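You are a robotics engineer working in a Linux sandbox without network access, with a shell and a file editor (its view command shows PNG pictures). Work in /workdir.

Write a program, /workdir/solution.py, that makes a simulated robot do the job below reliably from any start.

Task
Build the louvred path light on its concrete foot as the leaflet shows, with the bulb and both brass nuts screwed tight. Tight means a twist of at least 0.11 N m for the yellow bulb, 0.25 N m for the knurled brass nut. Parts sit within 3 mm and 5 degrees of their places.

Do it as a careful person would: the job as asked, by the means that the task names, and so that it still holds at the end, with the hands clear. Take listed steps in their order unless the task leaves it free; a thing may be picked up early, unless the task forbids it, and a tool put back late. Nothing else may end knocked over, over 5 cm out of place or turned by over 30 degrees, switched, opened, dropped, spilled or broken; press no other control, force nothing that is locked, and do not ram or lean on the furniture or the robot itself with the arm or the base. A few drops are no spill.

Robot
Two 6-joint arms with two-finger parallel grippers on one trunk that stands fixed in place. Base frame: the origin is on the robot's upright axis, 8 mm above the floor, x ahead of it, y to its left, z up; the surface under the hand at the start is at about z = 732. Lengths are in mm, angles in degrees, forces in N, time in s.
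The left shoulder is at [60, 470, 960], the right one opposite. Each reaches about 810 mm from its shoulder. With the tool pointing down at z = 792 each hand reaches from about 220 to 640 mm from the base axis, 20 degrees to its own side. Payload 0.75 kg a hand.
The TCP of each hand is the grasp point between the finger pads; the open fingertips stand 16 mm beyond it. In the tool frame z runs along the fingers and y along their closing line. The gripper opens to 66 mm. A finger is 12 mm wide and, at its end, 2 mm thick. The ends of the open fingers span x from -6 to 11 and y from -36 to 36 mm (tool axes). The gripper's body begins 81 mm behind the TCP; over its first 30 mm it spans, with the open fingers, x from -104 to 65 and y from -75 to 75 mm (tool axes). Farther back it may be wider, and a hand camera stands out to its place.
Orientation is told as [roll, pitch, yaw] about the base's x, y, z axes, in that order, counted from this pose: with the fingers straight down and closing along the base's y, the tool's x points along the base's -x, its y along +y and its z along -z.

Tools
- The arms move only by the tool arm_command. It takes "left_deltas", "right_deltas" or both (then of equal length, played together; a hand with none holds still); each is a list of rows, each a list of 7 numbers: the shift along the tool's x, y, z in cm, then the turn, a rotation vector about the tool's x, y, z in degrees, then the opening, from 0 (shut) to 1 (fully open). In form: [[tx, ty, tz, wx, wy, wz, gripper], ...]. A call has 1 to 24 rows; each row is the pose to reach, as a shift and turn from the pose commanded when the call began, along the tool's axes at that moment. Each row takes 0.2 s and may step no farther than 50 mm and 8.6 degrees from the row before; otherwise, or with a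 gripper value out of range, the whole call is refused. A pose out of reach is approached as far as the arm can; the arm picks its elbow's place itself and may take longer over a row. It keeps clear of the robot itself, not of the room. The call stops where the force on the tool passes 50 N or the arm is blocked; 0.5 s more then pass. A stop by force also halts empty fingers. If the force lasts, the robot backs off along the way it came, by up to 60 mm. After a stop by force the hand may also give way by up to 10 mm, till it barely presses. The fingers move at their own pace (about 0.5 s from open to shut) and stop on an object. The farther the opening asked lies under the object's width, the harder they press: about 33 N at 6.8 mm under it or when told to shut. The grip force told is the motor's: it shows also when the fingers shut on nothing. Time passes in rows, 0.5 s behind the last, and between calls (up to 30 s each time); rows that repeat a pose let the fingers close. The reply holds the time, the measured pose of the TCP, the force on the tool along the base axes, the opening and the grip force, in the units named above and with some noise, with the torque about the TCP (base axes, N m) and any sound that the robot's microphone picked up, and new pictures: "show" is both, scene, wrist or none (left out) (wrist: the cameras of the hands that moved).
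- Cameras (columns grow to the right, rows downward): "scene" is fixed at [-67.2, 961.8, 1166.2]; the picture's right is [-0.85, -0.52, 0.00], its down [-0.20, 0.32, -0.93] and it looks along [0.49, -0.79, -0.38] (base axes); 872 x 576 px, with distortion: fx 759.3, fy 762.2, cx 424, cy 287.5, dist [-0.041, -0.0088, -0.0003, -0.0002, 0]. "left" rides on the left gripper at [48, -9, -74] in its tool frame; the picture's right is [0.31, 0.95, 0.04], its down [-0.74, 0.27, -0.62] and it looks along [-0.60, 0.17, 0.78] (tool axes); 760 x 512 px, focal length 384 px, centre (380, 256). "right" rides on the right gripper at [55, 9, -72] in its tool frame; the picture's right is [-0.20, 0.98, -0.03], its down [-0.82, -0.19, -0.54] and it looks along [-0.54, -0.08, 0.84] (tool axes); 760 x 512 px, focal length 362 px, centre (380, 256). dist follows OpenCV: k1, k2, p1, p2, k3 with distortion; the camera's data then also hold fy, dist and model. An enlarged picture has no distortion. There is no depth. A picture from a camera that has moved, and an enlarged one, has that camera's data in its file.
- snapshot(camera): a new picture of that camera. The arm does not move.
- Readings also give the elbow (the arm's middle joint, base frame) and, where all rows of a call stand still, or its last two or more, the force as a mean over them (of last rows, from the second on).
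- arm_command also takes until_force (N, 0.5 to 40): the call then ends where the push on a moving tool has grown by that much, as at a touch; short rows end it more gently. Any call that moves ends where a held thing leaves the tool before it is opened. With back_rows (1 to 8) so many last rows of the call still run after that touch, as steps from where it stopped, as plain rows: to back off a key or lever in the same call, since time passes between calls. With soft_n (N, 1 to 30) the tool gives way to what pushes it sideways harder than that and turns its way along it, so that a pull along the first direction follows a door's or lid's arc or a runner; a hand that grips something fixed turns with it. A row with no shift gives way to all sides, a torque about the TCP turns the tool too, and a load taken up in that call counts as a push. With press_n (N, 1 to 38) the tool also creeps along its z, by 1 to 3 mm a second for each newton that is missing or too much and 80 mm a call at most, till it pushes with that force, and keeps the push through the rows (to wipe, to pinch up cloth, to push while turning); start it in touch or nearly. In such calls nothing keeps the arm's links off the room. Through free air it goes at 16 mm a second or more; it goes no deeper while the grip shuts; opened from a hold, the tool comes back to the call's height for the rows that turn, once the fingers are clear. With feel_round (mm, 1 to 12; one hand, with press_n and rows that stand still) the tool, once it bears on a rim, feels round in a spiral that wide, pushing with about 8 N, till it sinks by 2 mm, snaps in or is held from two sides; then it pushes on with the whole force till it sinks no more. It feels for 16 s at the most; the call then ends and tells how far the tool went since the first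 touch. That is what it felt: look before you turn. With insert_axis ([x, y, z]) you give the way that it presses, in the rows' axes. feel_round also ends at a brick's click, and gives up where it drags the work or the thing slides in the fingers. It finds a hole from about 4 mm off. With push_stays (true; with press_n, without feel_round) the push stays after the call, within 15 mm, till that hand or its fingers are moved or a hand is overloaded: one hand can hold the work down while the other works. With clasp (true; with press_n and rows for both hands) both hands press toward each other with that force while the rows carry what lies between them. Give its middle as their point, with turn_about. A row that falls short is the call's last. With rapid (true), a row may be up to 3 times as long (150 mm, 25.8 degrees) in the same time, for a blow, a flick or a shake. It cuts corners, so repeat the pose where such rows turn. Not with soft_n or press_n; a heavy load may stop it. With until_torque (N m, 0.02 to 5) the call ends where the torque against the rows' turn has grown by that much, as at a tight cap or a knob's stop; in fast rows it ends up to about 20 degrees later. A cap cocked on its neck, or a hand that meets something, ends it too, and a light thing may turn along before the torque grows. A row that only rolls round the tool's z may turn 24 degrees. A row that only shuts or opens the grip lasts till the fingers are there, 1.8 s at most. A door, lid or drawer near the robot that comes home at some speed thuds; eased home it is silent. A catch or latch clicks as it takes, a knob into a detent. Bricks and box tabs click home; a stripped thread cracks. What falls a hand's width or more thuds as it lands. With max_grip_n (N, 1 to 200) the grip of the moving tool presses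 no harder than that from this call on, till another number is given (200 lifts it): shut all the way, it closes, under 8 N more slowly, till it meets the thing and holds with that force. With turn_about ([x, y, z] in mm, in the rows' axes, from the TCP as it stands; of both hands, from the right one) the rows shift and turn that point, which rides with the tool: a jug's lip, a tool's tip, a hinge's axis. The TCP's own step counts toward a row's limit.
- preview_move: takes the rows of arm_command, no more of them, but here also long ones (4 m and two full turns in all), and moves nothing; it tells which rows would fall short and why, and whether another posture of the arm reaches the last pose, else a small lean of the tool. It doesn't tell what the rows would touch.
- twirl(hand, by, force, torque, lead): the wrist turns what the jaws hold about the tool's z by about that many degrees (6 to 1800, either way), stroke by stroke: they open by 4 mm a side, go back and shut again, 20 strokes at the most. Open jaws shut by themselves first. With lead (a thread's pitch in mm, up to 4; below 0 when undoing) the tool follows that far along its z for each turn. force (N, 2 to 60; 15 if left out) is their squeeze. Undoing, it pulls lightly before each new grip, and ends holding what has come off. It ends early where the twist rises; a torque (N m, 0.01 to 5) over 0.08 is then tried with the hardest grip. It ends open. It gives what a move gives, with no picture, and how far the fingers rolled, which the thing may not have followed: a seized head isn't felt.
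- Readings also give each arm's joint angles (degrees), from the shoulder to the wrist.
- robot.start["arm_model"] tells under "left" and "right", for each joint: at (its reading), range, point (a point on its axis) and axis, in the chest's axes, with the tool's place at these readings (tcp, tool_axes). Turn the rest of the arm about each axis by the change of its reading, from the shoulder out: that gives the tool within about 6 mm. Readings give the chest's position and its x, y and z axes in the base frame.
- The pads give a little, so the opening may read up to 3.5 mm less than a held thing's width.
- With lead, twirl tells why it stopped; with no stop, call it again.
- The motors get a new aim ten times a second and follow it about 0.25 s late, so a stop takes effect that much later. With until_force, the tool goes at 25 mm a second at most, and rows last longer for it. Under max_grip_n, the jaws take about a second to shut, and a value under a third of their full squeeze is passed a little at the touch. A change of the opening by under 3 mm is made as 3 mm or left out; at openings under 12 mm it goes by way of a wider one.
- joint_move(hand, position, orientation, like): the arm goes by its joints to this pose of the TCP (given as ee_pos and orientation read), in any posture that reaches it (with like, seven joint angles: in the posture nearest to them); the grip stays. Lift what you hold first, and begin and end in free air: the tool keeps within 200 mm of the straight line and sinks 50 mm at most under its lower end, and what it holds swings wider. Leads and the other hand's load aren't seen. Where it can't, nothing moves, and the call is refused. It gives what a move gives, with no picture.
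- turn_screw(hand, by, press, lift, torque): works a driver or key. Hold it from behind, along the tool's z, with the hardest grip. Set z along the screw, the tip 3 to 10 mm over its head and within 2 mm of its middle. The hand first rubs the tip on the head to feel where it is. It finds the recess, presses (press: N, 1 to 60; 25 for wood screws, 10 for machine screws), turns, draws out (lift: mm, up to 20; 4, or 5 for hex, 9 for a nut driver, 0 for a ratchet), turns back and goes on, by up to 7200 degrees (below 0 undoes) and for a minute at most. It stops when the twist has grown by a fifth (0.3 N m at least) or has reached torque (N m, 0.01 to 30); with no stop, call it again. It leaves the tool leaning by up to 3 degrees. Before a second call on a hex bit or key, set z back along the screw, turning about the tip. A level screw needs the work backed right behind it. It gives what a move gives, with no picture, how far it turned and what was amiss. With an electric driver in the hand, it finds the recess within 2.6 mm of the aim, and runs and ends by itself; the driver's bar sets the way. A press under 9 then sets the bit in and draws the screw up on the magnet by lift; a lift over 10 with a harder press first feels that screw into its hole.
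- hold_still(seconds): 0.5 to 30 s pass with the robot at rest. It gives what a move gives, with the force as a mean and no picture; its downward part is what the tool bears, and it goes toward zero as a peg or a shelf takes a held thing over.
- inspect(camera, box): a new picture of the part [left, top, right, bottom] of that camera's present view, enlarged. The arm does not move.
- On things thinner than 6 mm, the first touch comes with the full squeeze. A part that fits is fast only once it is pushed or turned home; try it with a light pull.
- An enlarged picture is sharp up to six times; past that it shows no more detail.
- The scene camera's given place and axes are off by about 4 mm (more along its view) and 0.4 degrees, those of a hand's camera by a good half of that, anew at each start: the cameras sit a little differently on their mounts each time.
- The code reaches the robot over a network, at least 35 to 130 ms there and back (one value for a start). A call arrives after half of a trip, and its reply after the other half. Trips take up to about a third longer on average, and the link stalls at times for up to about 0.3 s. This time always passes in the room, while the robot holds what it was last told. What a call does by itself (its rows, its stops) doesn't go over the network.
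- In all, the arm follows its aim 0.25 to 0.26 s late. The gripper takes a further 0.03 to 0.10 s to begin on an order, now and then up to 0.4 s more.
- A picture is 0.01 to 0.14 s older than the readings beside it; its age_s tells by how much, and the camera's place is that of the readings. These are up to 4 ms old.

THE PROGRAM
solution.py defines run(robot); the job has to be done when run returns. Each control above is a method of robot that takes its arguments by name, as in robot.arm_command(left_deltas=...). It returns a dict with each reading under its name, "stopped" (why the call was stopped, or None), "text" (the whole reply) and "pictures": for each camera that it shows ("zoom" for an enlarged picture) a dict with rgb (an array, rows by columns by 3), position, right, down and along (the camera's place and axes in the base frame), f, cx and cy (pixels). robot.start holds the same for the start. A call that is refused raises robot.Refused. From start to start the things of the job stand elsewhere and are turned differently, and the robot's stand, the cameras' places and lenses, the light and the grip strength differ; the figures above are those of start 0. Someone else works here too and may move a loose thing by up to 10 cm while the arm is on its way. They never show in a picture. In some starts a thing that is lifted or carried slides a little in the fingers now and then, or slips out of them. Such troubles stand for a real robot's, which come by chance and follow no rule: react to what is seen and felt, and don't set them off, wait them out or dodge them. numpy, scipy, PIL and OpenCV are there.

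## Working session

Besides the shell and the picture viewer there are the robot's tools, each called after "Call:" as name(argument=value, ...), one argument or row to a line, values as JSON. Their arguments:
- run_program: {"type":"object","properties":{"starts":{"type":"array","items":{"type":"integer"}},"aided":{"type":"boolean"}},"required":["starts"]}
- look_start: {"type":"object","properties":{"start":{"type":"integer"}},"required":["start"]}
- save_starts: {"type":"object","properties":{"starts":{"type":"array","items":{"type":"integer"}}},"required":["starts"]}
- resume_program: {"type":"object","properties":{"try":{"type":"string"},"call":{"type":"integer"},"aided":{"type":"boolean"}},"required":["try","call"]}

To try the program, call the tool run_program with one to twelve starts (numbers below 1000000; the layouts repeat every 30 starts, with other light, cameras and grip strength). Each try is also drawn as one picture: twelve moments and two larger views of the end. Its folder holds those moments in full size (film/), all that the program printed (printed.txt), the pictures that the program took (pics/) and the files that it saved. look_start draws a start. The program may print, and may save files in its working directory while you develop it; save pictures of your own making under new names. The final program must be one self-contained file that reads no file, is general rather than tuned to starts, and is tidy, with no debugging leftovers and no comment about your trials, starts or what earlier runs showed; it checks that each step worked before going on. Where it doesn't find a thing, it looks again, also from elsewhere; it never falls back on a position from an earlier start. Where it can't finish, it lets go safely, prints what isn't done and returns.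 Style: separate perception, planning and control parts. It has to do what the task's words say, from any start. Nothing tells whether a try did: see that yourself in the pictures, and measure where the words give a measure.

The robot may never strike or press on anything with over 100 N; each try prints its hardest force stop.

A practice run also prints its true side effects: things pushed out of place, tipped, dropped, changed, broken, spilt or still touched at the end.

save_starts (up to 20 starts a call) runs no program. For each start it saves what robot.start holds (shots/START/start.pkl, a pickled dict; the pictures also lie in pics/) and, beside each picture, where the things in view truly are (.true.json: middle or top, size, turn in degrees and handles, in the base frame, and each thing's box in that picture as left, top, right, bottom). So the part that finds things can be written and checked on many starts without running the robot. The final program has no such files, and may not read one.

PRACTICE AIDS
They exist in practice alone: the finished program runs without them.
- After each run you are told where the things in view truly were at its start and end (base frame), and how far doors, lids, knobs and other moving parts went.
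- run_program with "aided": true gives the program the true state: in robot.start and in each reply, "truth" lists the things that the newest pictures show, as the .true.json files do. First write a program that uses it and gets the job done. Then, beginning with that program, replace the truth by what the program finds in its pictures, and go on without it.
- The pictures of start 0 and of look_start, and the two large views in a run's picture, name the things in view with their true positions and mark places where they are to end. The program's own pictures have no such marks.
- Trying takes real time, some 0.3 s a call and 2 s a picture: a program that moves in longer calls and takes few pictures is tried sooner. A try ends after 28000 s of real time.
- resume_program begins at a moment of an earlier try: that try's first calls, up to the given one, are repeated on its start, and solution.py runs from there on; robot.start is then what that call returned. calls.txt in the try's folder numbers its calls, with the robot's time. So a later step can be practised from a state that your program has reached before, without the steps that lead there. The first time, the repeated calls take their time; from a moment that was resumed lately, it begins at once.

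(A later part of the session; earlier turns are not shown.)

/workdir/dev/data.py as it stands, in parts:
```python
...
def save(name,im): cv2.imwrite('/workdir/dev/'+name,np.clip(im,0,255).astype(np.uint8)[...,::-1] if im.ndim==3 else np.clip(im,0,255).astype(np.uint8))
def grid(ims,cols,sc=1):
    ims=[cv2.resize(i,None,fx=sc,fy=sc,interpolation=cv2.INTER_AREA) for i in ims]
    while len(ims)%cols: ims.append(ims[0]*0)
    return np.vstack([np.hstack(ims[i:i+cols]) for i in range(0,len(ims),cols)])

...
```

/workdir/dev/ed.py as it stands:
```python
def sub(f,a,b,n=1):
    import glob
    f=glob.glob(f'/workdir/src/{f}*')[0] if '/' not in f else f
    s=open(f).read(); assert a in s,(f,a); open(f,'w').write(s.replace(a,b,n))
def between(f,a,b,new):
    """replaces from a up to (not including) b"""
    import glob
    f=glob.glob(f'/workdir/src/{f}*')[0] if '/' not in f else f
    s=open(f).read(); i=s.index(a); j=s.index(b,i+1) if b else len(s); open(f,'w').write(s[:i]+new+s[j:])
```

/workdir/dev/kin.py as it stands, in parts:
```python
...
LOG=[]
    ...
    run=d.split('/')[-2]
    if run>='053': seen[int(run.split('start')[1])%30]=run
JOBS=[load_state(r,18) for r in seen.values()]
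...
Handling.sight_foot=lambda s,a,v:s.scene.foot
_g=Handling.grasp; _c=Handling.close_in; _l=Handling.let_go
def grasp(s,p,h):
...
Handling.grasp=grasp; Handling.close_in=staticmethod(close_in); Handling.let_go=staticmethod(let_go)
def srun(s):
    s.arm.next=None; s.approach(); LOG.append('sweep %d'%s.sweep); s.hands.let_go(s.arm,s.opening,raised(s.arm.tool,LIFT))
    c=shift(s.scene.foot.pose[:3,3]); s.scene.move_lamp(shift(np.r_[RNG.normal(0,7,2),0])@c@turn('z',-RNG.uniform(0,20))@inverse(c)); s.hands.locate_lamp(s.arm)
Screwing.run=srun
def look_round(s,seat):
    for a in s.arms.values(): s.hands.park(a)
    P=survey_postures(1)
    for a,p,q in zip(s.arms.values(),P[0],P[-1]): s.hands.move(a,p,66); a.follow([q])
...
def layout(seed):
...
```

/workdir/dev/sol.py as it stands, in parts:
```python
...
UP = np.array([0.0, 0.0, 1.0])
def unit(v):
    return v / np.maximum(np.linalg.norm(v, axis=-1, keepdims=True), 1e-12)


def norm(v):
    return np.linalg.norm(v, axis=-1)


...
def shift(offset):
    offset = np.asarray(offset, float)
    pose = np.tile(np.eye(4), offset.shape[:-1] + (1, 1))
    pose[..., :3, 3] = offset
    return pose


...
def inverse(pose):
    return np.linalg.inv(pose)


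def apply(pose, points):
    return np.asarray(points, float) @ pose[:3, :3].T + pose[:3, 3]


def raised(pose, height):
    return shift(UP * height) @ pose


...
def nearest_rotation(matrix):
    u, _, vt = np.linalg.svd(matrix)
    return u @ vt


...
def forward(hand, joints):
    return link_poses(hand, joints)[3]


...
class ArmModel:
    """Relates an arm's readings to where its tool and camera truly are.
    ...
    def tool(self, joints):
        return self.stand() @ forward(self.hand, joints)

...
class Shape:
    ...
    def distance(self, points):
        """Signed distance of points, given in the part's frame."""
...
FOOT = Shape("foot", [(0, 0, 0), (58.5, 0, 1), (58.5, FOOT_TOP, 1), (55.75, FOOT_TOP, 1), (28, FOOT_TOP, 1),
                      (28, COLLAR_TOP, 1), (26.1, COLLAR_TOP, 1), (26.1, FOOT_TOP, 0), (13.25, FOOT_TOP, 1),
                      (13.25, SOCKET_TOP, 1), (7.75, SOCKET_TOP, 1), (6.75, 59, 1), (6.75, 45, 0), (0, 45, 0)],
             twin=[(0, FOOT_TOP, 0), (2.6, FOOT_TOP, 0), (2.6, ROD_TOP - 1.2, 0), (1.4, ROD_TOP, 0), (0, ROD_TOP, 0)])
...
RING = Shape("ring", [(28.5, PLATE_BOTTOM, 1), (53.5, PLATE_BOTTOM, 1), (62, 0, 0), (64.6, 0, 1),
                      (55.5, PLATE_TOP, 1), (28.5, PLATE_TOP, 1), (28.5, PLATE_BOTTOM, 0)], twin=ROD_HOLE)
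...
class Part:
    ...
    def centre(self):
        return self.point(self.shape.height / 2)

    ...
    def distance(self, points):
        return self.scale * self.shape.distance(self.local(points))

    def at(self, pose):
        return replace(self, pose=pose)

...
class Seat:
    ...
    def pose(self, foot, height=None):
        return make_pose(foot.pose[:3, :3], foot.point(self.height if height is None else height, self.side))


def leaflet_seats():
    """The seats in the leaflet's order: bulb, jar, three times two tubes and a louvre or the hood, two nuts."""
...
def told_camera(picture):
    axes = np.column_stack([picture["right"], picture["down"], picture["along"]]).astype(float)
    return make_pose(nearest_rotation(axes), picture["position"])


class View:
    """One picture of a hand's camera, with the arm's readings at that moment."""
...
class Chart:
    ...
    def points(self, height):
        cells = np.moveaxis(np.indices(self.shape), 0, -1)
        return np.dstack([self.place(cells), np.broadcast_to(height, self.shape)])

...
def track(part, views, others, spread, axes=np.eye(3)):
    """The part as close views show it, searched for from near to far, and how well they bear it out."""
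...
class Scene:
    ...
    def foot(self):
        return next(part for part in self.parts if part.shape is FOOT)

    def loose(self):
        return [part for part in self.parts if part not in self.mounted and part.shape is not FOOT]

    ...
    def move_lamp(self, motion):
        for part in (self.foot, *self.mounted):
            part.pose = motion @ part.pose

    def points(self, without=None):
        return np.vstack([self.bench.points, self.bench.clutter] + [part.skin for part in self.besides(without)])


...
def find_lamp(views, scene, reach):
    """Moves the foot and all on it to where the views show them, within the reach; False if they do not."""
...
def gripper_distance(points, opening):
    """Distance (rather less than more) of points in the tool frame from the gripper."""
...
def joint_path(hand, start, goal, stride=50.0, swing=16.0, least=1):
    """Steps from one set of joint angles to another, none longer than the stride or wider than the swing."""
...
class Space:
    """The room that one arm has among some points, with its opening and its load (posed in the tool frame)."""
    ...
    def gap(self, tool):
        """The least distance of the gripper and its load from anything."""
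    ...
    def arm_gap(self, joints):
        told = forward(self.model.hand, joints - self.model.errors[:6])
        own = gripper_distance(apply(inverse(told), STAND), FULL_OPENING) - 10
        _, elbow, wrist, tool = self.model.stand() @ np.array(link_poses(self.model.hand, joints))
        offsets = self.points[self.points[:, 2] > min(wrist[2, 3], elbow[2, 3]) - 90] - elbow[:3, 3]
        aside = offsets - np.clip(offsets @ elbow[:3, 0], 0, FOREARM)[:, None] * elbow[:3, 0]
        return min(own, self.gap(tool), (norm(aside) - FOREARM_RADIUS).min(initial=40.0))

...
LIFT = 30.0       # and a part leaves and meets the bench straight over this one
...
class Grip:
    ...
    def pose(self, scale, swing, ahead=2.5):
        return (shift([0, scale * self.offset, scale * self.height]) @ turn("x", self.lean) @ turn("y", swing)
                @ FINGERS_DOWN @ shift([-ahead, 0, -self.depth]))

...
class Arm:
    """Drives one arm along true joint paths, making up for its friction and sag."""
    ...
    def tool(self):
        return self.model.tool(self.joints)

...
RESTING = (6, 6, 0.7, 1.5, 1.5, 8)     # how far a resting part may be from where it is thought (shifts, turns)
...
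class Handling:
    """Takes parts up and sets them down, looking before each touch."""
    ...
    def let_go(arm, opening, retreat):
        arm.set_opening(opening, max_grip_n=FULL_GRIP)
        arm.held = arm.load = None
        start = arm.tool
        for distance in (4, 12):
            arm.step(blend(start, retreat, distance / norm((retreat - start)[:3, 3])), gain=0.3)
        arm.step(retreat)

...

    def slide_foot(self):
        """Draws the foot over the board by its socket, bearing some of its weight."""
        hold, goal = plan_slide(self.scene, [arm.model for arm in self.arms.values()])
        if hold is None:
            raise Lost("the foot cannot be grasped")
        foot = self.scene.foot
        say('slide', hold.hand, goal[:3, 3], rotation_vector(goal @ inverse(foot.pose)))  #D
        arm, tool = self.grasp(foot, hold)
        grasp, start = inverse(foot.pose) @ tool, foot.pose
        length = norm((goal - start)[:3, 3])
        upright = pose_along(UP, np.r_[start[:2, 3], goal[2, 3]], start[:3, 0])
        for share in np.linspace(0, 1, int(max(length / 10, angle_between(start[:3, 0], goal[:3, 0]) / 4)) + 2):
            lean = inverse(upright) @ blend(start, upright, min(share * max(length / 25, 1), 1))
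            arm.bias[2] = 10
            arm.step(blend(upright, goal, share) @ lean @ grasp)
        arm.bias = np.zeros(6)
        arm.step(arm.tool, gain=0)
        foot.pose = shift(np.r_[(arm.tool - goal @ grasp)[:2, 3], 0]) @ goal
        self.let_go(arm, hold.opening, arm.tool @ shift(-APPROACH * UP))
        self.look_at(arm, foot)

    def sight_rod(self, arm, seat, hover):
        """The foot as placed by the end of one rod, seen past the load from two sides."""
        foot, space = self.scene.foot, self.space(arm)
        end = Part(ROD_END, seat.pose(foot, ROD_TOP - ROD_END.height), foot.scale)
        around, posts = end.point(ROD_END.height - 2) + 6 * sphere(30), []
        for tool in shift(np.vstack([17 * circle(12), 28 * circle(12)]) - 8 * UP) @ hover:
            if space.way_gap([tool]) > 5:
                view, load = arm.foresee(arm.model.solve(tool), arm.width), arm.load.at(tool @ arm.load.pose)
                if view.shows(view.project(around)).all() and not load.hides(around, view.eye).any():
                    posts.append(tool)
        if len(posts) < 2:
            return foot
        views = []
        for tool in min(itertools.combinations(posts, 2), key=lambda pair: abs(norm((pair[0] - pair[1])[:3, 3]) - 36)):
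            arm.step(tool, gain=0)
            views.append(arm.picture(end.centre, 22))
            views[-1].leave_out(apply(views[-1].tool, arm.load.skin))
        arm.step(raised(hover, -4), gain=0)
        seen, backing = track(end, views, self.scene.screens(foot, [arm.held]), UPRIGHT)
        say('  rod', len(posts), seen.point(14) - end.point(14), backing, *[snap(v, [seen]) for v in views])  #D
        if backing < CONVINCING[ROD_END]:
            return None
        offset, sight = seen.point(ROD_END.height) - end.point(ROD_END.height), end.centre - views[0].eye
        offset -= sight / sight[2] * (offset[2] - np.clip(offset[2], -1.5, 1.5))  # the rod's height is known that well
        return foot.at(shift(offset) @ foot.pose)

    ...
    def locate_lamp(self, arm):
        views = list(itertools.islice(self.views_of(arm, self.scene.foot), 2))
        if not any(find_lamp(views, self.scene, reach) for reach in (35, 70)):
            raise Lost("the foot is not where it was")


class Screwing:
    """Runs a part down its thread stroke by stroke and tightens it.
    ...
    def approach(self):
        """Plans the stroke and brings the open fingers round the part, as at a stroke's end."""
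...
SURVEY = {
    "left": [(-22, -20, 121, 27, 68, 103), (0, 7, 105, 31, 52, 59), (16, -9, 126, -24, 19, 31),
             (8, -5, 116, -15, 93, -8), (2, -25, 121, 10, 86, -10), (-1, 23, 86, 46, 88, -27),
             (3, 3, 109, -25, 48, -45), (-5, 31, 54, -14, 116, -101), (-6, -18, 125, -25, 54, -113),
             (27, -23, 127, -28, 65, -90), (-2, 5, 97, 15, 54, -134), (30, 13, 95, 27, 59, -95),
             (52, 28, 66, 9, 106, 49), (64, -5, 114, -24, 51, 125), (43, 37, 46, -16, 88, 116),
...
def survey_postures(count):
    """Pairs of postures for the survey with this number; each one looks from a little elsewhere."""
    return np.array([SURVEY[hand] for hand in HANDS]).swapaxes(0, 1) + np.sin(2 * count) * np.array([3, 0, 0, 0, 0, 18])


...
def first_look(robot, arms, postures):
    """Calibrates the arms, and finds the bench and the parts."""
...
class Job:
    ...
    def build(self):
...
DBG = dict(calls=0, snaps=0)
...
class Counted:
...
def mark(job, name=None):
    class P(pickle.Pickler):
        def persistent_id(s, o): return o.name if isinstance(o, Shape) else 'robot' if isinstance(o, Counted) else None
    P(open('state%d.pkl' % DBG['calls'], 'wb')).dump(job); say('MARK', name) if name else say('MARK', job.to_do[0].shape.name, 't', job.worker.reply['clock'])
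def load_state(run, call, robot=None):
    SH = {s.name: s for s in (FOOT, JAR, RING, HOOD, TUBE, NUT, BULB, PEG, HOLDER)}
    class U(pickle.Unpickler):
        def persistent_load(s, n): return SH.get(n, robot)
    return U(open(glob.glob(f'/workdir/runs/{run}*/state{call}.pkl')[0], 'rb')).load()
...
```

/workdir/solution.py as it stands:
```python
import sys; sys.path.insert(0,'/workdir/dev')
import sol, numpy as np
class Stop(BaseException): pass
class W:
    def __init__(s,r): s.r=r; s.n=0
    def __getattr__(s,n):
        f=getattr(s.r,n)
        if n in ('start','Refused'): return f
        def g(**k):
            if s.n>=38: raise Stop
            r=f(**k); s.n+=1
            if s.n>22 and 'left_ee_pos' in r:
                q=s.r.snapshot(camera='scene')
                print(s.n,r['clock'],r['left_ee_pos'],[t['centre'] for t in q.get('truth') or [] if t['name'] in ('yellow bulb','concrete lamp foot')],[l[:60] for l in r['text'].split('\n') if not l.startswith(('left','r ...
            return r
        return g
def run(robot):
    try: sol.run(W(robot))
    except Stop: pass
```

Call:
run_program(
  starts=[25,29],
  aided=true,
)

```text
start 25: the program ran to its end; ended at 94 s after 54 calls; force stops 0; side effects: pl bulb on the floor; pl foot is still touched; picture: runs/065_start25/film.png
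truly, at the start (base frame, mm): concrete lamp foot middle [521.0, 172.0, 823.0], turned -88.0 degrees; tinted lamp jar middle [614.0, 236.0, 798.0], turned -26.0 degrees; white spacer tube middle [466.0, -143.0, 759.0], turned 108.0 degrees; white spacer tube middle [555.0, 276.0, 770.0], turned 164.0 degrees; green louvre ring middle [415.0, 419.0, 764.0], turned 106.0 degrees; white spacer tube middle [425.0, -22.0, 770.0], turned 4.0 degrees; white spacer tube middle [356.0, -68.0, 770.0], turned -161.0 degrees; green louvre ring middle [650.0, 483.0, 760.0], turned -68.0 degrees; white spacer tube middle [360.0, 14.0, 770.0], turned -157.0 degrees; white spacer tube middle [375.0, 155.0, 770.0], turned 97.0 degrees; black lamp hood middle [564.0, -21.0, 778.0], turned -54.0 degrees; yellow bulb middle [352.0, 234.0, 772.0], turned 96.0 degrees; knurled brass nut middle [381.0, -144.0, 752.0], turned -25.0 degrees; knurled brass nut middle [430.0, -58.0, 763.0], turned 170.0 degrees; path light board middle [486.0, 190.0, 756.0], turned -93.0 degrees
truly, at the end (base frame, mm): concrete lamp foot middle [463.0, 244.0, 823.0], turned -89.0 degrees; tinted lamp jar middle [614.0, 236.0, 798.0], turned -26.0 degrees; white spacer tube middle [466.0, -143.0, 759.0], turned 108.0 degrees; white spacer tube middle [555.0, 276.0, 770.0], turned 164.0 degrees; green louvre ring middle [415.0, 419.0, 764.0], turned 106.0 degrees; white spacer tube middle [425.0, -22.0, 770.0], turned 4.0 degrees; white spacer tube middle [356.0, -68.0, 770.0], turned -161.0 degrees; green louvre ring middle [650.0, 483.0, 760.0], turned -68.0 degrees; white spacer tube middle [360.0, 14.0, 770.0], turned -157.0 degrees; white spacer tube middle [375.0, 155.0, 770.0], turned 97.0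 degrees; black lamp hood middle [564.0, -21.0, 778.0], turned -54.0 degrees; yellow bulb middle [-361.0, 375.0, 18.0], turned -112.0 degrees; knurled brass nut middle [381.0, -144.0, 752.0], turned -25.0 degrees; knurled brass nut middle [430.0, -58.0, 763.0], turned 170.0 degrees; path light board middle [486.0, 190.0, 756.0], turned -93.0 degrees; path light leaflet middle [878.0, 246.0, 877.0], turned -87.0 degrees

start 29: the program ran to its end; ended at 95 s after 52 calls; force stops 0; side effects: pl spacer1 is still touched; picture: runs/065_start29/film.png
truly, at the start (base frame, mm): concrete lamp foot middle [461.0, -65.0, 827.0], turned -85.0 degrees; tinted lamp jar middle [664.0, -68.0, 774.0], turned -98.0 degrees; white spacer tube middle [385.0, -286.0, 773.0], turned 76.0 degrees; white spacer tube middle [425.0, 26.0, 773.0], turned -1.0 degrees; green louvre ring middle [376.0, 188.0, 767.0], turned 13.0 degrees; white spacer tube middle [407.0, -185.0, 773.0], turned -59.0 degrees; white spacer tube middle [612.0, -125.0, 761.0], turned -75.0 degrees; green louvre ring middle [627.0, 199.0, 763.0], turned 66.0 degrees; white spacer tube middle [314.0, -250.0, 773.0], turned 147.0 degrees; white spacer tube middle [493.0, -202.0, 773.0], turned 99.0 degrees; black lamp hood middle [529.0, -407.0, 779.0], turned 115.0 degrees; yellow bulb middle [309.0, -142.0, 775.0], turned 87.0 degrees; knurled brass nut middle [443.0, -217.0, 766.0], turned 105.0 degrees; knurled brass nut middle [395.0, -339.0, 766.0], turned -14.0 degrees; path light board middle [453.0, -88.0, 759.0], turned -93.0 degrees; red work t-shirt middle [787.0, -425.0, 791.0], its own corners (two of the hem, then the upper outer ends) [[784.0, -331.0, 751.0], [805.0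, -437.0, 749.0], [663.0, -337.0, 759.0], [850.0, -360.0, 749.0]], the middle of its top edge [749.0, -533.0, 752.0], 12% lying open
truly, at the end (base frame, mm): concrete lamp foot middle [461.0, -65.0, 827.0], turned -85.0 degrees; tinted lamp jar middle [664.0, -68.0, 774.0], turned -98.0 degrees; white spacer tube middle [385.0, -286.0, 773.0], turned 76.0 degrees; white spacer tube middle [529.0, 193.0, 773.0], turned 64.0 degrees; green louvre ring middle [376.0, 188.0, 767.0], turned 13.0 degrees; white spacer tube middle [407.0, -185.0, 773.0], turned -59.0 degrees; white spacer tube middle [612.0, -125.0, 761.0], turned -75.0 degrees; green louvre ring middle [627.0, 199.0, 763.0], turned 66.0 degrees; white spacer tube middle [314.0, -250.0, 773.0], turned 147.0 degrees; white spacer tube middle [493.0, -202.0, 773.0], turned 99.0 degrees; black lamp hood middle [529.0, -407.0, 779.0], turned 115.0 degrees; yellow bulb middle [327.0, -135.0, 775.0], turned 21.0 degrees; knurled brass nut middle [443.0, -217.0, 766.0], turned 105.0 degrees; knurled brass nut middle [395.0, -339.0, 766.0], turned -14.0 degrees; black lamp holder middle [606.0, 414.0, 775.0], turned -53.0 degrees; black lamp holder middle [566.0, 468.0, 775.0], turned -53.0 degrees
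```

```bash
cd /workdir && cp /tmp/final_061.py solution.py; cat runs/065_start25/trace.txt | sed 's/\.0,/,/g;s/\.0\]/]/g'; grep -v "found" runs/065_start25/log.txt | cut -c1-140; echo; cat runs/065_start29/trace.txt | sed 's/\.0,/,/g;s/\.0\]/]/g' | sed -n '1p;4p;7p;10p;14p'; grep -v "found" runs/065_start29/log.txt | cut -c1-140 | head -4
```

```text
23 77.9 [514.1, 183.5, 827.8] [[521, 172, 823], [352, 234, 772]] []
24 78.8 [517.5, 184, 821.6] [[521, 172, 823], [352, 234, 772]] []
25 79.8 [520.4, 183.3, 817.4] [[521, 172, 823], [352, 234, 772]] []
26 80.8 [522.5, 184.5, 813.8] [[521, 172, 823], [352, 234, 772]] []
27 81.9 [523, 184.2, 813.4] [[521, 172, 823], [311, 252, 762]] []
28 83.0 [518.9, 185.6, 813.3] [[517, 174, 824], [-236, 416, 58]] ['heard: thud, thud, thud']
29 84.0 [513.7, 190.6, 813.3] [[511, 179, 823], [-357, 391, 18]] []
30 85.1 [508.8, 198.5, 813.3] [[507, 187, 823], [-361, 375, 18]] []
31 86.2 [505.2, 205, 813.5] [[502, 193, 823], [-361, 375, 18]] []
32 87.4 [499.6, 213.4, 813.6] [[497, 201, 823], [-361, 375, 18]] []
33 88.5 [494.2, 221.1, 813.8] [[491, 209, 823], [-361, 375, 18]] []
34 89.7 [489.4, 228.2, 813.9] [[486, 216, 823], [-361, 375, 18]] []
35 90.8 [483.6, 235.5, 814.3] [[479, 223, 823], [-361, 375, 18]] []
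36 92.0 [478.8, 241.9, 814.3] [[475, 229, 823], [-361, 375, 18]] []
37 93.1 [473.6, 249.2, 814.6] [[469, 236, 824], [-361, 375, 18]] []
38 94.2 [468.3, 257, 814.6] [[463, 244, 823], [-361, 375, 18]] []
18 MARK bulb t 39.50
18 station (-61.2 79.8 -0.1) []
18 slide left (468.9 246.2 755.1) (-0.1 0.0 0.0)
21   look foot (-0.3 -0.2 0.4) 0.09 0.85 #1
26   closed in (-0.6 0.6 -0.6)
27   grasped w 25.6 33.5 F[-11.3, 8.8, 3.7] T[-0.32, -0.07, -0.18] 
28   !! heard: thud, thud, thud

23 77.2 [422.8, 40.1, 802.5] [[461, -65, 827], [309, -142, 775]] []
26 80.0 [426.5, 36.1, 788.4] [[461, -65, 827], [309, -142, 775]] []
29 83.6 [426.2, 33.8, 821.4] [[461, -65, 827], [309, -142, 775]] []
34 90.8 [527.2, 201.2, 803.8] [[461, -65, 827], [309, -142, 775]] []
38 94.6 [528.1, 201.2, 788.9] [[461, -65, 827], [327, -135, 775]] []
18 MARK bulb t 40.50
18 station (-42.2 237.8 -0.2) ['ring', 'tube']
18 take tube (428.4 22.6 772.2) 0.42 left False
21   look tube (-0.1 0.2 0.2) 0.27 0.74 #1
```

```bash
cd /workdir && cat > dev/zs <<'E'
#!/usr/bin/env python3
import cv2,numpy as np,sys,glob
d=glob.glob('/workdir/runs/'+sys.argv[1].replace('_','_start'))[0]; ims=[]
for n in sys.argv[2:]:
    i=cv2.resize(cv2.imread(f'{d}/pics/{int(n):03d}_zoom.png'),(342,230),interpolation=cv2.INTER_AREA); i=(255*(i/255.)**.75).astype(np.uint8); cv2.putText(i,n,(3,18),0,.6,(0,255,255),2); ims.append(i)
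while len(ims)%4: ims.append(ims[0]*0)
cv2.imwrite('/workdir/dev/m.png',np.vstack([np.hstack(ims[i:i+4]) for i in range(0,len(ims),4)]))
E
chmod +x dev/zs; dev/zs 062_27 616 618 648 658 660 671 674 689 710 712 724 732 745 758 760 762
```

```text
(no output)
```

View /workdir/dev/m.png

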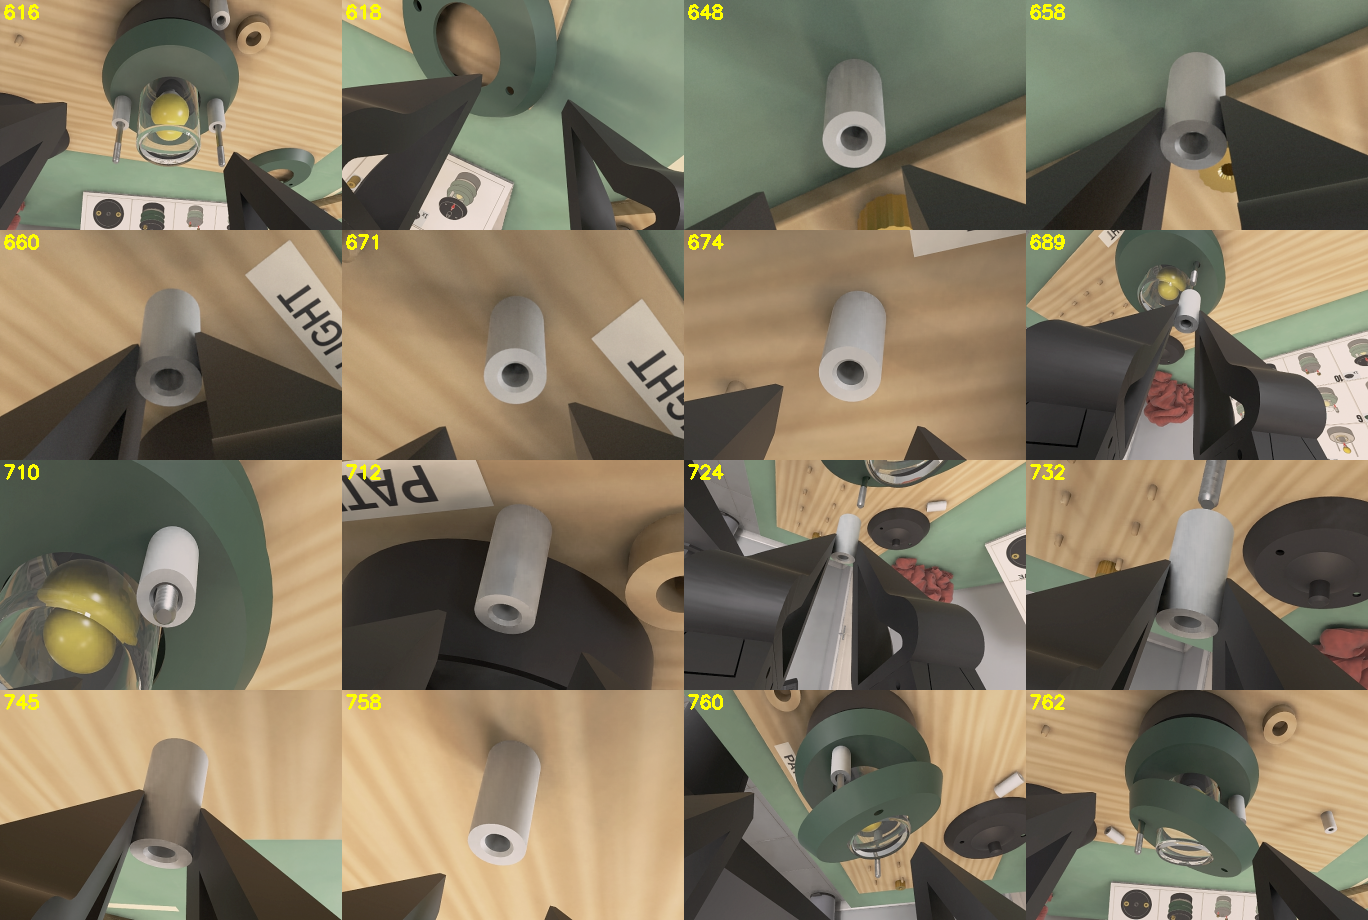

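```bash
cd /workdir/dev && export OMP_NUM_THREADS=1 && cat > mk18.py <<'E'
"""state18.pkl for a try of the final build, from its survey pictures"""
from data import *
import re
for run in sys.argv[1:]:
    d='/workdir/runs/'+run; job=load_state('060_start72',18); views=[]
    def pic(f):
        j=json.load(open(f[:-3]+'json')); j['rgb']=cv2.imread(f)[...,::-1]; return j
    for h,a in job.arms.items():
        fs=sorted(glob.glob(f'{d}/pics/*_{h}.png'),key=lambda f:int(re.findall(r'(\d+)_'+h,f)[0]))
        fs=[f for f in fs if not f.endswith(f'000_{h}.png')][:16]; P=[pic(f) for f in fs]
        # the bracket from the commanded postures
        B=np.mean([inverse(forward(h,np.array(q,float)))@told_camera(p) for q,p in zip(SURVEY[h],P)],0); B[:3,:3]=nearest_rotation(B[:3,:3])
        a.model=job.models[h]=ArmModel(h,B); a.lens=P[0]; views+=[View(p,a.model,66) for p in P]
    sol.survey=lambda *a:views; Arm.jump=lambda *a:None; sol.say=lambda *a:None
    job.scene=first_look(None,job.arms,survey_postures(0)); job.hands=Handling(job.arms,job.scene)
    os.chdir(d); sol.DBG['calls']=18; mark(job); print(run,len(job.scene.parts),job.scene.foot.centre,flush=True)
E
(timeout 550 python3 mk18.py 062_start27 062_start26 062_start28 061_start20 > a.txt 2>&1 & timeout 550 python3 mk18.py 061_start21 061_start22 061_start23 061_start24 > b.txt 2>&1; wait); cat a.txt b.txt | tail -12
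cat > clear.py <<'E'
"""runs the kinematic job and reports moves that come too near: clear.py RUN|SEED ..."""
import kin, inspect
from kin import *
WORST={}
_f=Arm.follow
def follow(s,path,**k):
    names=[f.function for f in inspect.stack(0)[1:7]]; ctx='/'.join(n for n in names if n in ('move','pick','put','mount','let_go','close_in','slide_foot','sight_rod','topple','approach'))
    sc=JOB.scene
    if np.isfinite(path).all() and len(path) and not ('slide_foot' in ctx and 'move' not in ctx):
        load=s.load if ('move' in ctx or ctx=='pick') else None
        sp=Space(s.model,sc.bench,sc.points(s.held),max(s.width,s.opening) if not s.held else s.width,load)
        a=s.aimed_joints
        for b in path:
            if np.abs(a-b).max()>.01:
                for j in joint_path(s.hand,a,b,8,8):
                    g=sp.arm_gap(j); key=ctx.replace('close_in/close_in','close_in').replace('let_go/let_go','let_go')+':'+(s.held.shape.name if s.held else '')
                    if g<WORST.get(key,2.5 if 'move' in ctx else 0.3): WORST[key]=round(float(g),1)
            a=b
    _f(s,path,**k)
Arm.follow=follow
for a in sys.argv[1:]:
    if a.isdigit(): JOB=layout(int(a))
    else: JOB=load_state(a.replace('_','_start'),18); JOB.stale=JOB.foot_ready=False; kin.RNG=np.random.default_rng(int(os.environ.get('R',0)))
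    LOG.clear(); WORST.clear(); t=time.time()
    try: JOB.build(); r='ok'
    except Exception as e: r='FAIL %s'%e
    print(a,r,'%ds'%(time.time()-t),'takes',sum(l.startswith('take') for l in LOG),JOB.scene.foot.centre[:2].round(),WORST,[l[8:60] for l in LOG if l.startswith('TROUBLE')][:1],flush=True)
    open(f'/tmp/kin{a}.txt','w').write('\n'.join(LOG))
E
sed -i "s/if run>='053': seen/if '053'<=run<'060': seen/" kin.py
```

```text
062_start27 14 [452.35  85.53 829.85]
062_start26 14 [484.79  34.27 816.15]
061_start21 14 [477.74  67.85 824.88]
061_start22 14 [425.35 104.59 816.42]
```

```bash
cd /workdir/dev && export OMP_NUM_THREADS=1 && (timeout 400 python3 clear.py 062_27 062_26 062_28 061_20 53 38 > a.txt 2>&1 & timeout 400 python3 clear.py 061_21 061_22 061_23 061_24 065_25 > b.txt 2>&1; wait); cat a.txt b.txt | cut -c1-250
```

```text
062_27 ok 39s takes 18 [417. 114.] {} []
062_26 ok 39s takes 17 [420. 103.] {} []
Traceback (most recent call last):
  File "/workdir/dev/clear.py", line 23, in <module>
    else: JOB=load_state(a.replace('_','_start'),18); JOB.stale=JOB.foot_ready=False; kin.RNG=np.random.default_rng(int(os.environ.get('R',0)))
              ~~~~~~~~~~^^^^^^^^^^^^^^^^^^^^^^^^^^^^
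  File "/workdir/dev/sol.py", line 2703, in load_state
    return U(open(glob.glob(f'/workdir/runs/{run}*/state{call}.pkl')[0], 'rb')).load()
                  ~~~~~~~~~~~~~~~~~~~~~~~~~~~~~~~~~~~~~~~~~~~~~~~~~~^^^
IndexError: list index out of range
061_21 ok 32s takes 16 [428. 137.] {} []
061_22 ok 48s takes 19 [407. 151.] {'close_in/pick:': -0.8} []
Traceback (most recent call last):
  File "/workdir/dev/clear.py", line 23, in <module>
    else: JOB=load_state(a.replace('_','_start'),18); JOB.stale=JOB.foot_ready=False; kin.RNG=np.random.default_rng(int(os.environ.get('R',0)))
              ~~~~~~~~~~^^^^^^^^^^^^^^^^^^^^^^^^^^^^
  File "/workdir/dev/sol.py", line 2703, in load_state
    return U(open(glob.glob(f'/workdir/runs/{run}*/state{call}.pkl')[0], 'rb')).load()
                  ~~~~~~~~~~~~~~~~~~~~~~~~~~~~~~~~~~~~~~~~~~~~~~~~~~^^^
IndexError: list index out of range
```

```bash
cd /workdir/dev && export OMP_NUM_THREADS=1 && python3 - <<'E'
from ed import *
sub('/workdir/dev/clear.py','for a in sys.argv[1:]:','''def srun(s):
    s.arm.next=None; s.approach(); s.hands.let_go(s.arm,s.opening,raised(s.arm.tool,LIFT)); f=s.scene.foot
    near=sorted((f.distance(p.skin).min(),i) for i,p in enumerate(s.scene.loose()))
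    if near and near[0][0]<35: s.scene.move_lamp(shift(unit((s.scene.loose()[near[0][1]].centre-f.centre)*[1,1,0])*(near[0][0]-2.5)))
    s.hands.locate_lamp(s.arm)
Screwing.run=srun
for a in sys.argv[1:]:''')
E
cp sol.py /tmp/sol_old.py; (timeout 300 python3 clear.py 062_27 062_26 > a.txt 2>&1 & timeout 300 python3 clear.py 061_21 061_22 > b.txt 2>&1; wait); cat a.txt b.txt | cut -c1-250
```

```text
062_27 ok 42s takes 17 [397. 116.] {'move/mount:tube': 2.0} []
062_26 ok 40s takes 17 [402. 104.] {'move/mount:tube': 2.5} []
061_21 ok 36s takes 16 [420. 162.] {} []
061_22 ok 52s takes 19 [404. 153.] {'move/pick:': 0.4, 'close_in/pick:': -0.8} []
```

```bash
cd /workdir/dev && export OMP_NUM_THREADS=1 && grep take /tmp/kin062_27.txt | sed -n 8,16p; cat > t7.py <<'E'
from data import *
job=load_state('062_start27',18); sc=job.scene; m=job.models['left']; d='/workdir/runs/062_start27/pics/'
def view(n,w):
    j=json.load(open(d+f'{n}_zoom.json')); j['rgb']=cv2.imread(d+f'{n}_zoom.png')[...,::-1]; return View(j,m,w)
f=sc.foot; f.pose[:2,3]=[398,116]; sol.snap=lambda *a:''; sol.say=lambda *a:print(*a)
S=leaflet_seats()[:9]; tube=min(sc.loose(),key=lambda p:norm(p.centre[:2]-[333,146]))
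sc.parts=[f,tube]
for s in S[:7]: p=Part(s.shape,s.pose(f),f.scale); sc.parts.append(p); sc.mounted[p]=s
find_lamp([view(613,66),view(616,66)],sc,35)
for s in S[7:]: p=Part(s.shape,s.pose(f),f.scale); sc.parts.append(p); sc.mounted[p]=s
print('foot',f.centre,'tube',tube.centre,norm((f.centre-tube.centre)[:2]))
V=[view(712,25),view(722,15)]
for v in V:
    print('tcp',v.tool[:3,3],'z',v.tool[:3,2],'x',v.tool[:3,0],[(p.shape.name,round(gripper_distance(apply(inverse(v.tool),p.skin),v.opening),1)) for p in sc.parts if p.shape in (RING,FOOT)])
seen,b=track(tube,V[:1],[],RESTING); print('tube seen',seen.centre,b,norm((f.centre-seen.centre)[:2]))
T=V[1].tool; load=seen.at(inverse(V[0].tool@shift(45*UP))@seen.pose)
for dz in range(-30,80,10):
    t=raised(T,dz); print(dz,round(Space(m,sc.bench,sc.points(tube),15).gap(t),1),round(Space(m,sc.bench,sc.points(tube),15,load).gap(t),1),end=' | ')
save('m.png',grid([(255*(v.rgb/255.)**.7).astype(np.uint8) for v in V+[view(724,15)]],3,.6))
E
timeout 200 python3 t7.py
```

```text
take ring [558.9 358.1 769.4] 0.3 left True
take tube [ 336.3 -222.4  775. ] 0.2 right False
take tube [338.   10.  775.1] 0.3 left True
take tube [ 458.1 -269.   764.3] 0.3 right False
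take tube [338.   10.  775.1] 0.3 left True
take hood [556.9 -68.8 783.4] 2.3 left True
take nut [ 402.3 -208.1  768.4] 0.2 right False
take nut [326.  -62.  768.4] 0.7 left True
take nut [ 466.3 -229.   768.6] 0.2 right False
  foot [-5.37  3.33 -0.  ] [0.26 0.28 1.29] 0.6143293241283053 0.46011016845703123 0.6692003618265833  
foot [392.9  119.04 829.84] tube [334.93 146.49 775.2 ] 64.13901094086255
tcp [308.64 162.81 832.07] z [ 0.43 -0.25 -0.87] x [-0.75  0.43 -0.5 ] [('foot', np.float64(30.2)), ('ring', np.float64(18.7)), ('ring', np.float64(24.2))]
tcp [328.59 150.2  821.41] z [ 0.43 -0.24 -0.87] x [-0.75  0.43 -0.5 ] [('foot', np.float64(9.3)), ('ring', np.float64(-2.1)), ('ring', np.float64(3.0))]
tube seen [333.27 147.39 775.74] 0.8340889711365997 66.0277054379736
-30 2.6 -1.8 | -20 0.9 -1.8 | -10 -0.8 -1.8 | 0 -2.1 -2.1 | 10 0.6 -2.0 | 20 -0.4 -2.0 | 30 -2.1 -2.1 | 40 -0.4 -2.0 | 50 3.9 -2.0 | 60 8.9 -1.5 | 70 17.6 1.8 | 
```

```bash
cd /workdir && ls src dev && wc -l src/* solution.py && cat src/e_paths.py
```

```text
dev:
__pycache__
a.png
a.txt
b.txt
build.sh
bulbs.pkl
clear.py
data.py
dbg.py
design.py
e1.py
ed.py
evalcal.py
exp.py
exp_head.py
final.py
fing.py
fitk.py
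fp.pkl
kin.py
kv.py
lg
lib.py
lint.py
log.txt
lr
m.png
m1.png
m2.png
m3.png
m4.png
mk18.py
mkbench.py
mont.py
pics.py
plot.py
r1.txt
r2.txt
reg.py
sfm.py
sheet.py
sheet_left_0.png
sheet_left_12.png
sheet_left_16.png
sheet_left_4.png
sheet_left_8.png
sheet_right_0.png
sheet_right_12.png
sheet_right_16.png
sheet_right_4.png
sheet_right_8.png
sheet_scene_0.png
sheet_scene_12.png
sheet_scene_16.png
sheet_scene_4.png
sheet_scene_8.png
sm
sn
snaps
sol.py
t.py
t1.py
t2.py
t3.py
t4.py
t5.py
t6.py
t7.py
tfind.py
tk.py
top.py
tplan.py
use
zs

src:
a_geometry.py
a_shapes.py
b_calibration.py
c_outline.py
d_finding.py
e_paths.py
f_grasps.py
g_control.py
h_handling.py
i_job.py
   236 src/a_geometry.py
   221 src/a_shapes.py
   317 src/b_calibration.py
   172 src/c_outline.py
   368 src/d_finding.py
   155 src/e_paths.py
   387 src/f_grasps.py
   151 src/g_control.py
   428 src/h_handling.py
   210 src/i_job.py
  2630 solution.py
  5275 total
# =====================================================================================
# Planning: free paths and viewpoints
# =====================================================================================

JOINT_RANGE = np.array([[-110, -40, 30, -100, 12, -168], [110, 66, 158, 100, 121, 168]], float)
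FINGER_FACES = [np.unique(ConvexHull(piece).equations.round(6), axis=0) for piece in FINGER_PIECES]
BODY_CORNERS = np.vstack([lattice(*box.T) for box in BODY_BOXES])
STAND = np.vstack([lattice([80, 120, 158], np.arange(-600, 600, 8), [790, 850])]
                  + [SHOULDER[hand] + radius * circle(24) + UP * z
                     for hand in HANDS for radius, z in ((90, -80), (55, -30), (55, 30))])
TRAVEL_GAP = 18.0
LEAST_GAP = 1.2
GRAZING = -1.0  # the soft arm yields to a touch this deep


def strain(joints):
    """How awkward a posture is: about 0 in mid-range, 1 at a limit, infinite beyond it."""
    spare = np.nan_to_num(np.minimum(joints - JOINT_RANGE[0], JOINT_RANGE[1] - joints), nan=-1.0)
    return np.where((spare > 0).all(-1), np.exp(-np.abs(spare) / 14).sum(-1), np.inf)


def gripper_distance(points, opening):
    """Distance (rather less than more) of points in the tool frame from the gripper."""
    folded = np.column_stack([points[:, 0], np.abs(points[:, 1]) - opening / 2, points[:, 2], np.ones(len(points))])
    folded = folded[(np.abs(folded[:, :3] - [0, 12, -32]) < [70, 55, 90]).all(1)]
    gaps = [(faces @ folded.T).max(0) for faces in FINGER_FACES]
    gaps += [np.maximum(low - points, points - high).T.max(0) for low, high in BODY_BOXES]
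    return np.concatenate(gaps).min(initial=40.0)


def joint_path(hand, start, goal, stride=50.0, swing=16.0, least=1):
    """Steps from one set of joint angles to another, none longer than the stride or wider than the swing."""
    for count in itertools.count(least):
        path = np.linspace(start, goal, count + 1)
        poses = forward(hand, path)
        steps = inverse(poses[:-1]) @ poses[1:]
        if norm(steps[:, :3, 3]).max() <= stride and norm(rotation_vector(steps)).max() <= swing:
            return list(path[1:])


def straight_path(model, start, goal, stride, swing=6.0):
    """Joint angles along the straight way between two poses of the tool."""
    step = inverse(start) @ goal
    count = int(max(norm(step[:3, 3]) / stride, norm(rotation_vector(step)) / swing)) + 1
    return list(model.solve(np.array([blend(start, goal, (i + 1) / count) for i in range(count)])))


@dataclass
class Space:
    """The room that one arm has among some points, with its opening and its load (posed in the tool frame)."""
    model: ArmModel
    bench: Bench
    points: np.ndarray
    opening: float = FULL_OPENING
    load: Part = None

    @cached_property
    def outline(self):
        finger = np.vstack(FINGER_PIECES) + [0, self.opening / 2, 0]
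        return np.vstack([finger, finger * [1, -1, 1], BODY_CORNERS] + ([self.load.skin[::3]] if self.load else []))

    def gap(self, tool):
        """The least distance of the gripper and its load from anything."""
        near = apply(inverse(tool), self.points[norm(self.points - apply(tool, [0, 0, -60])) < 210])
        outline = apply(tool, self.outline)
        gap = min(gripper_distance(near, self.opening), (outline[:, 2] - self.bench.ground(outline)).min())
        if self.load:
            return self.load.distance(near[norm(near - self.load.centre) < self.load.size + 40]).min(initial=gap)
        return gap

    def arm_gap(self, joints):
        told = forward(self.model.hand, joints - self.model.errors[:6])
        own = gripper_distance(apply(inverse(told), STAND), FULL_OPENING) - 10
        _, elbow, wrist, tool = self.model.stand() @ np.array(link_poses(self.model.hand, joints))
        offsets = self.points[self.points[:, 2] > min(wrist[2, 3], elbow[2, 3]) - 90] - elbow[:3, 3]
        aside = offsets - np.clip(offsets @ elbow[:3, 0], 0, FOREARM)[:, None] * elbow[:3, 0]
        return min(own, self.gap(tool), (norm(aside) - FOREARM_RADIUS).min(initial=40.0))

    def way_gap(self, tools):
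        """The least gap over some poses of the tool; minus infinity if one is out of reach."""
        postures, least = self.model.solve(np.asarray(tools)), np.inf
        if not np.isfinite(strain(postures)).all():
            return -np.inf
        for joints in postures:
            least = min(least, self.arm_gap(joints))
            if least < GRAZING:
                break
        return least

    def at_height(self, joints, height):
        """The posture with the tool at that height: straight up where the arm reaches, else by the shoulder."""
        tool = self.model.tool(joints)
        moved = self.model.solve(raised(tool, height - tool[2, 3]))
        if np.isfinite(strain(moved)):
            return moved
        reach = norm((tool[:3, 3] - SHOULDER[self.model.hand])[:2])
        return joints - [0, np.degrees((height - tool[2, 3]) / reach), 0, 0, 0, 0]

    def is_free(self, corners, gap=TRAVEL_GAP):
        return all(self.arm_gap(joints) > gap for start, goal in zip(corners, corners[1:])
                   for joints in joint_path(self.model.hand, start, goal, 14, 8))

    def exit(self, joints, level):
        """Corners of a free way up till hand and load are above a level: straight, or first a little aside."""
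        tool = self.model.tool(joints)
        gap = min(self.arm_gap(joints) - 1, TRAVEL_GAP / 3)
        height = tool[2, 3] + max(level - apply(tool, self.outline)[:, 2].min(), 0)
        for aside in np.vstack([np.zeros(3), 20 * circle(8), 50 * circle(8)]):
            corner = self.model.solve(shift(aside) @ tool)
            if np.isfinite(strain(corner)) or not aside.any():
                corners = [corner, self.at_height(corner, height)]
                if self.is_free([joints, *corners], gap):
                    return corners
        return None

    def crossing(self, start, goal):
        """Corners of a free way across that climbs as late as it can and comes down as soon as it can."""
        low, high = self.model.tool(np.array([start, goal]))[:, 2, 3]
        if low > high:
            return self.crossing(goal, start)[::-1]
        for joints in np.linspace(goal, start, 14):
            corners = [self.at_height(joints, low), self.at_height(joints, high), goal]
            if np.isfinite(strain(corners[0])) and self.is_free(corners) and self.is_free([corners[0], start]):
                return [start, *corners]
        return []

    def route(self, start, goal, level):
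        """Corners of a free way between two postures (up, across above the level, down); a load is kept low."""
        tools = self.model.tool(np.array([start, goal]))
        lowest = min(apply(tool, self.outline)[:, 2].min() for tool in tools)
        if norm((tools[1] - tools[0])[:2, 3]) < 50 or lowest > level:
            gap = min(self.arm_gap(start) - 1, self.arm_gap(goal) - 1, TRAVEL_GAP)
            if self.is_free([start, goal], TRAVEL_GAP if np.abs(goal - start).max() > 12 else gap):
                return [goal]
            level = lowest + 20
        first = None
        for height in level + np.arange(0, 300, 20):
            up, down = self.exit(start, height), self.exit(goal, height)
            first = first or up
            if not (up and down and self.is_free([up[-1], down[-1]])):
                continue
            low_way = self.crossing(first[-1], down[-1]) if self.load else []
            return [*(first + low_way if low_way else up), *down[::-1], goal]
        return None

    def viewpoints(self, target, distance, directions):
        """Postures from which the camera sees the target ahead of the fingers, best first, for each direction."""
        mount = self.model.mount()
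        sight = pose_along(mount[:3, :3] @ [0.0, -0.36, 1.0], mount[:3, 3]) @ shift([0, 0, distance])
        for direction in directions:
            tools = pose_along(-direction, target) @ turn("z", np.arange(0, 360, 15)) @ inverse(sight)
            postures = self.model.solve(tools)
            costs = strain(postures) + 0.5 * (1 + tools[:, 2, 2]) + np.abs(postures[:, 5]) / 600
            order = [i for i in np.argsort(costs) if np.isfinite(costs[i]) and tools[i, 2, 2] < -0.4]
            yield next((postures[i] for i in order if self.arm_gap(postures[i]) > TRAVEL_GAP), None)
```

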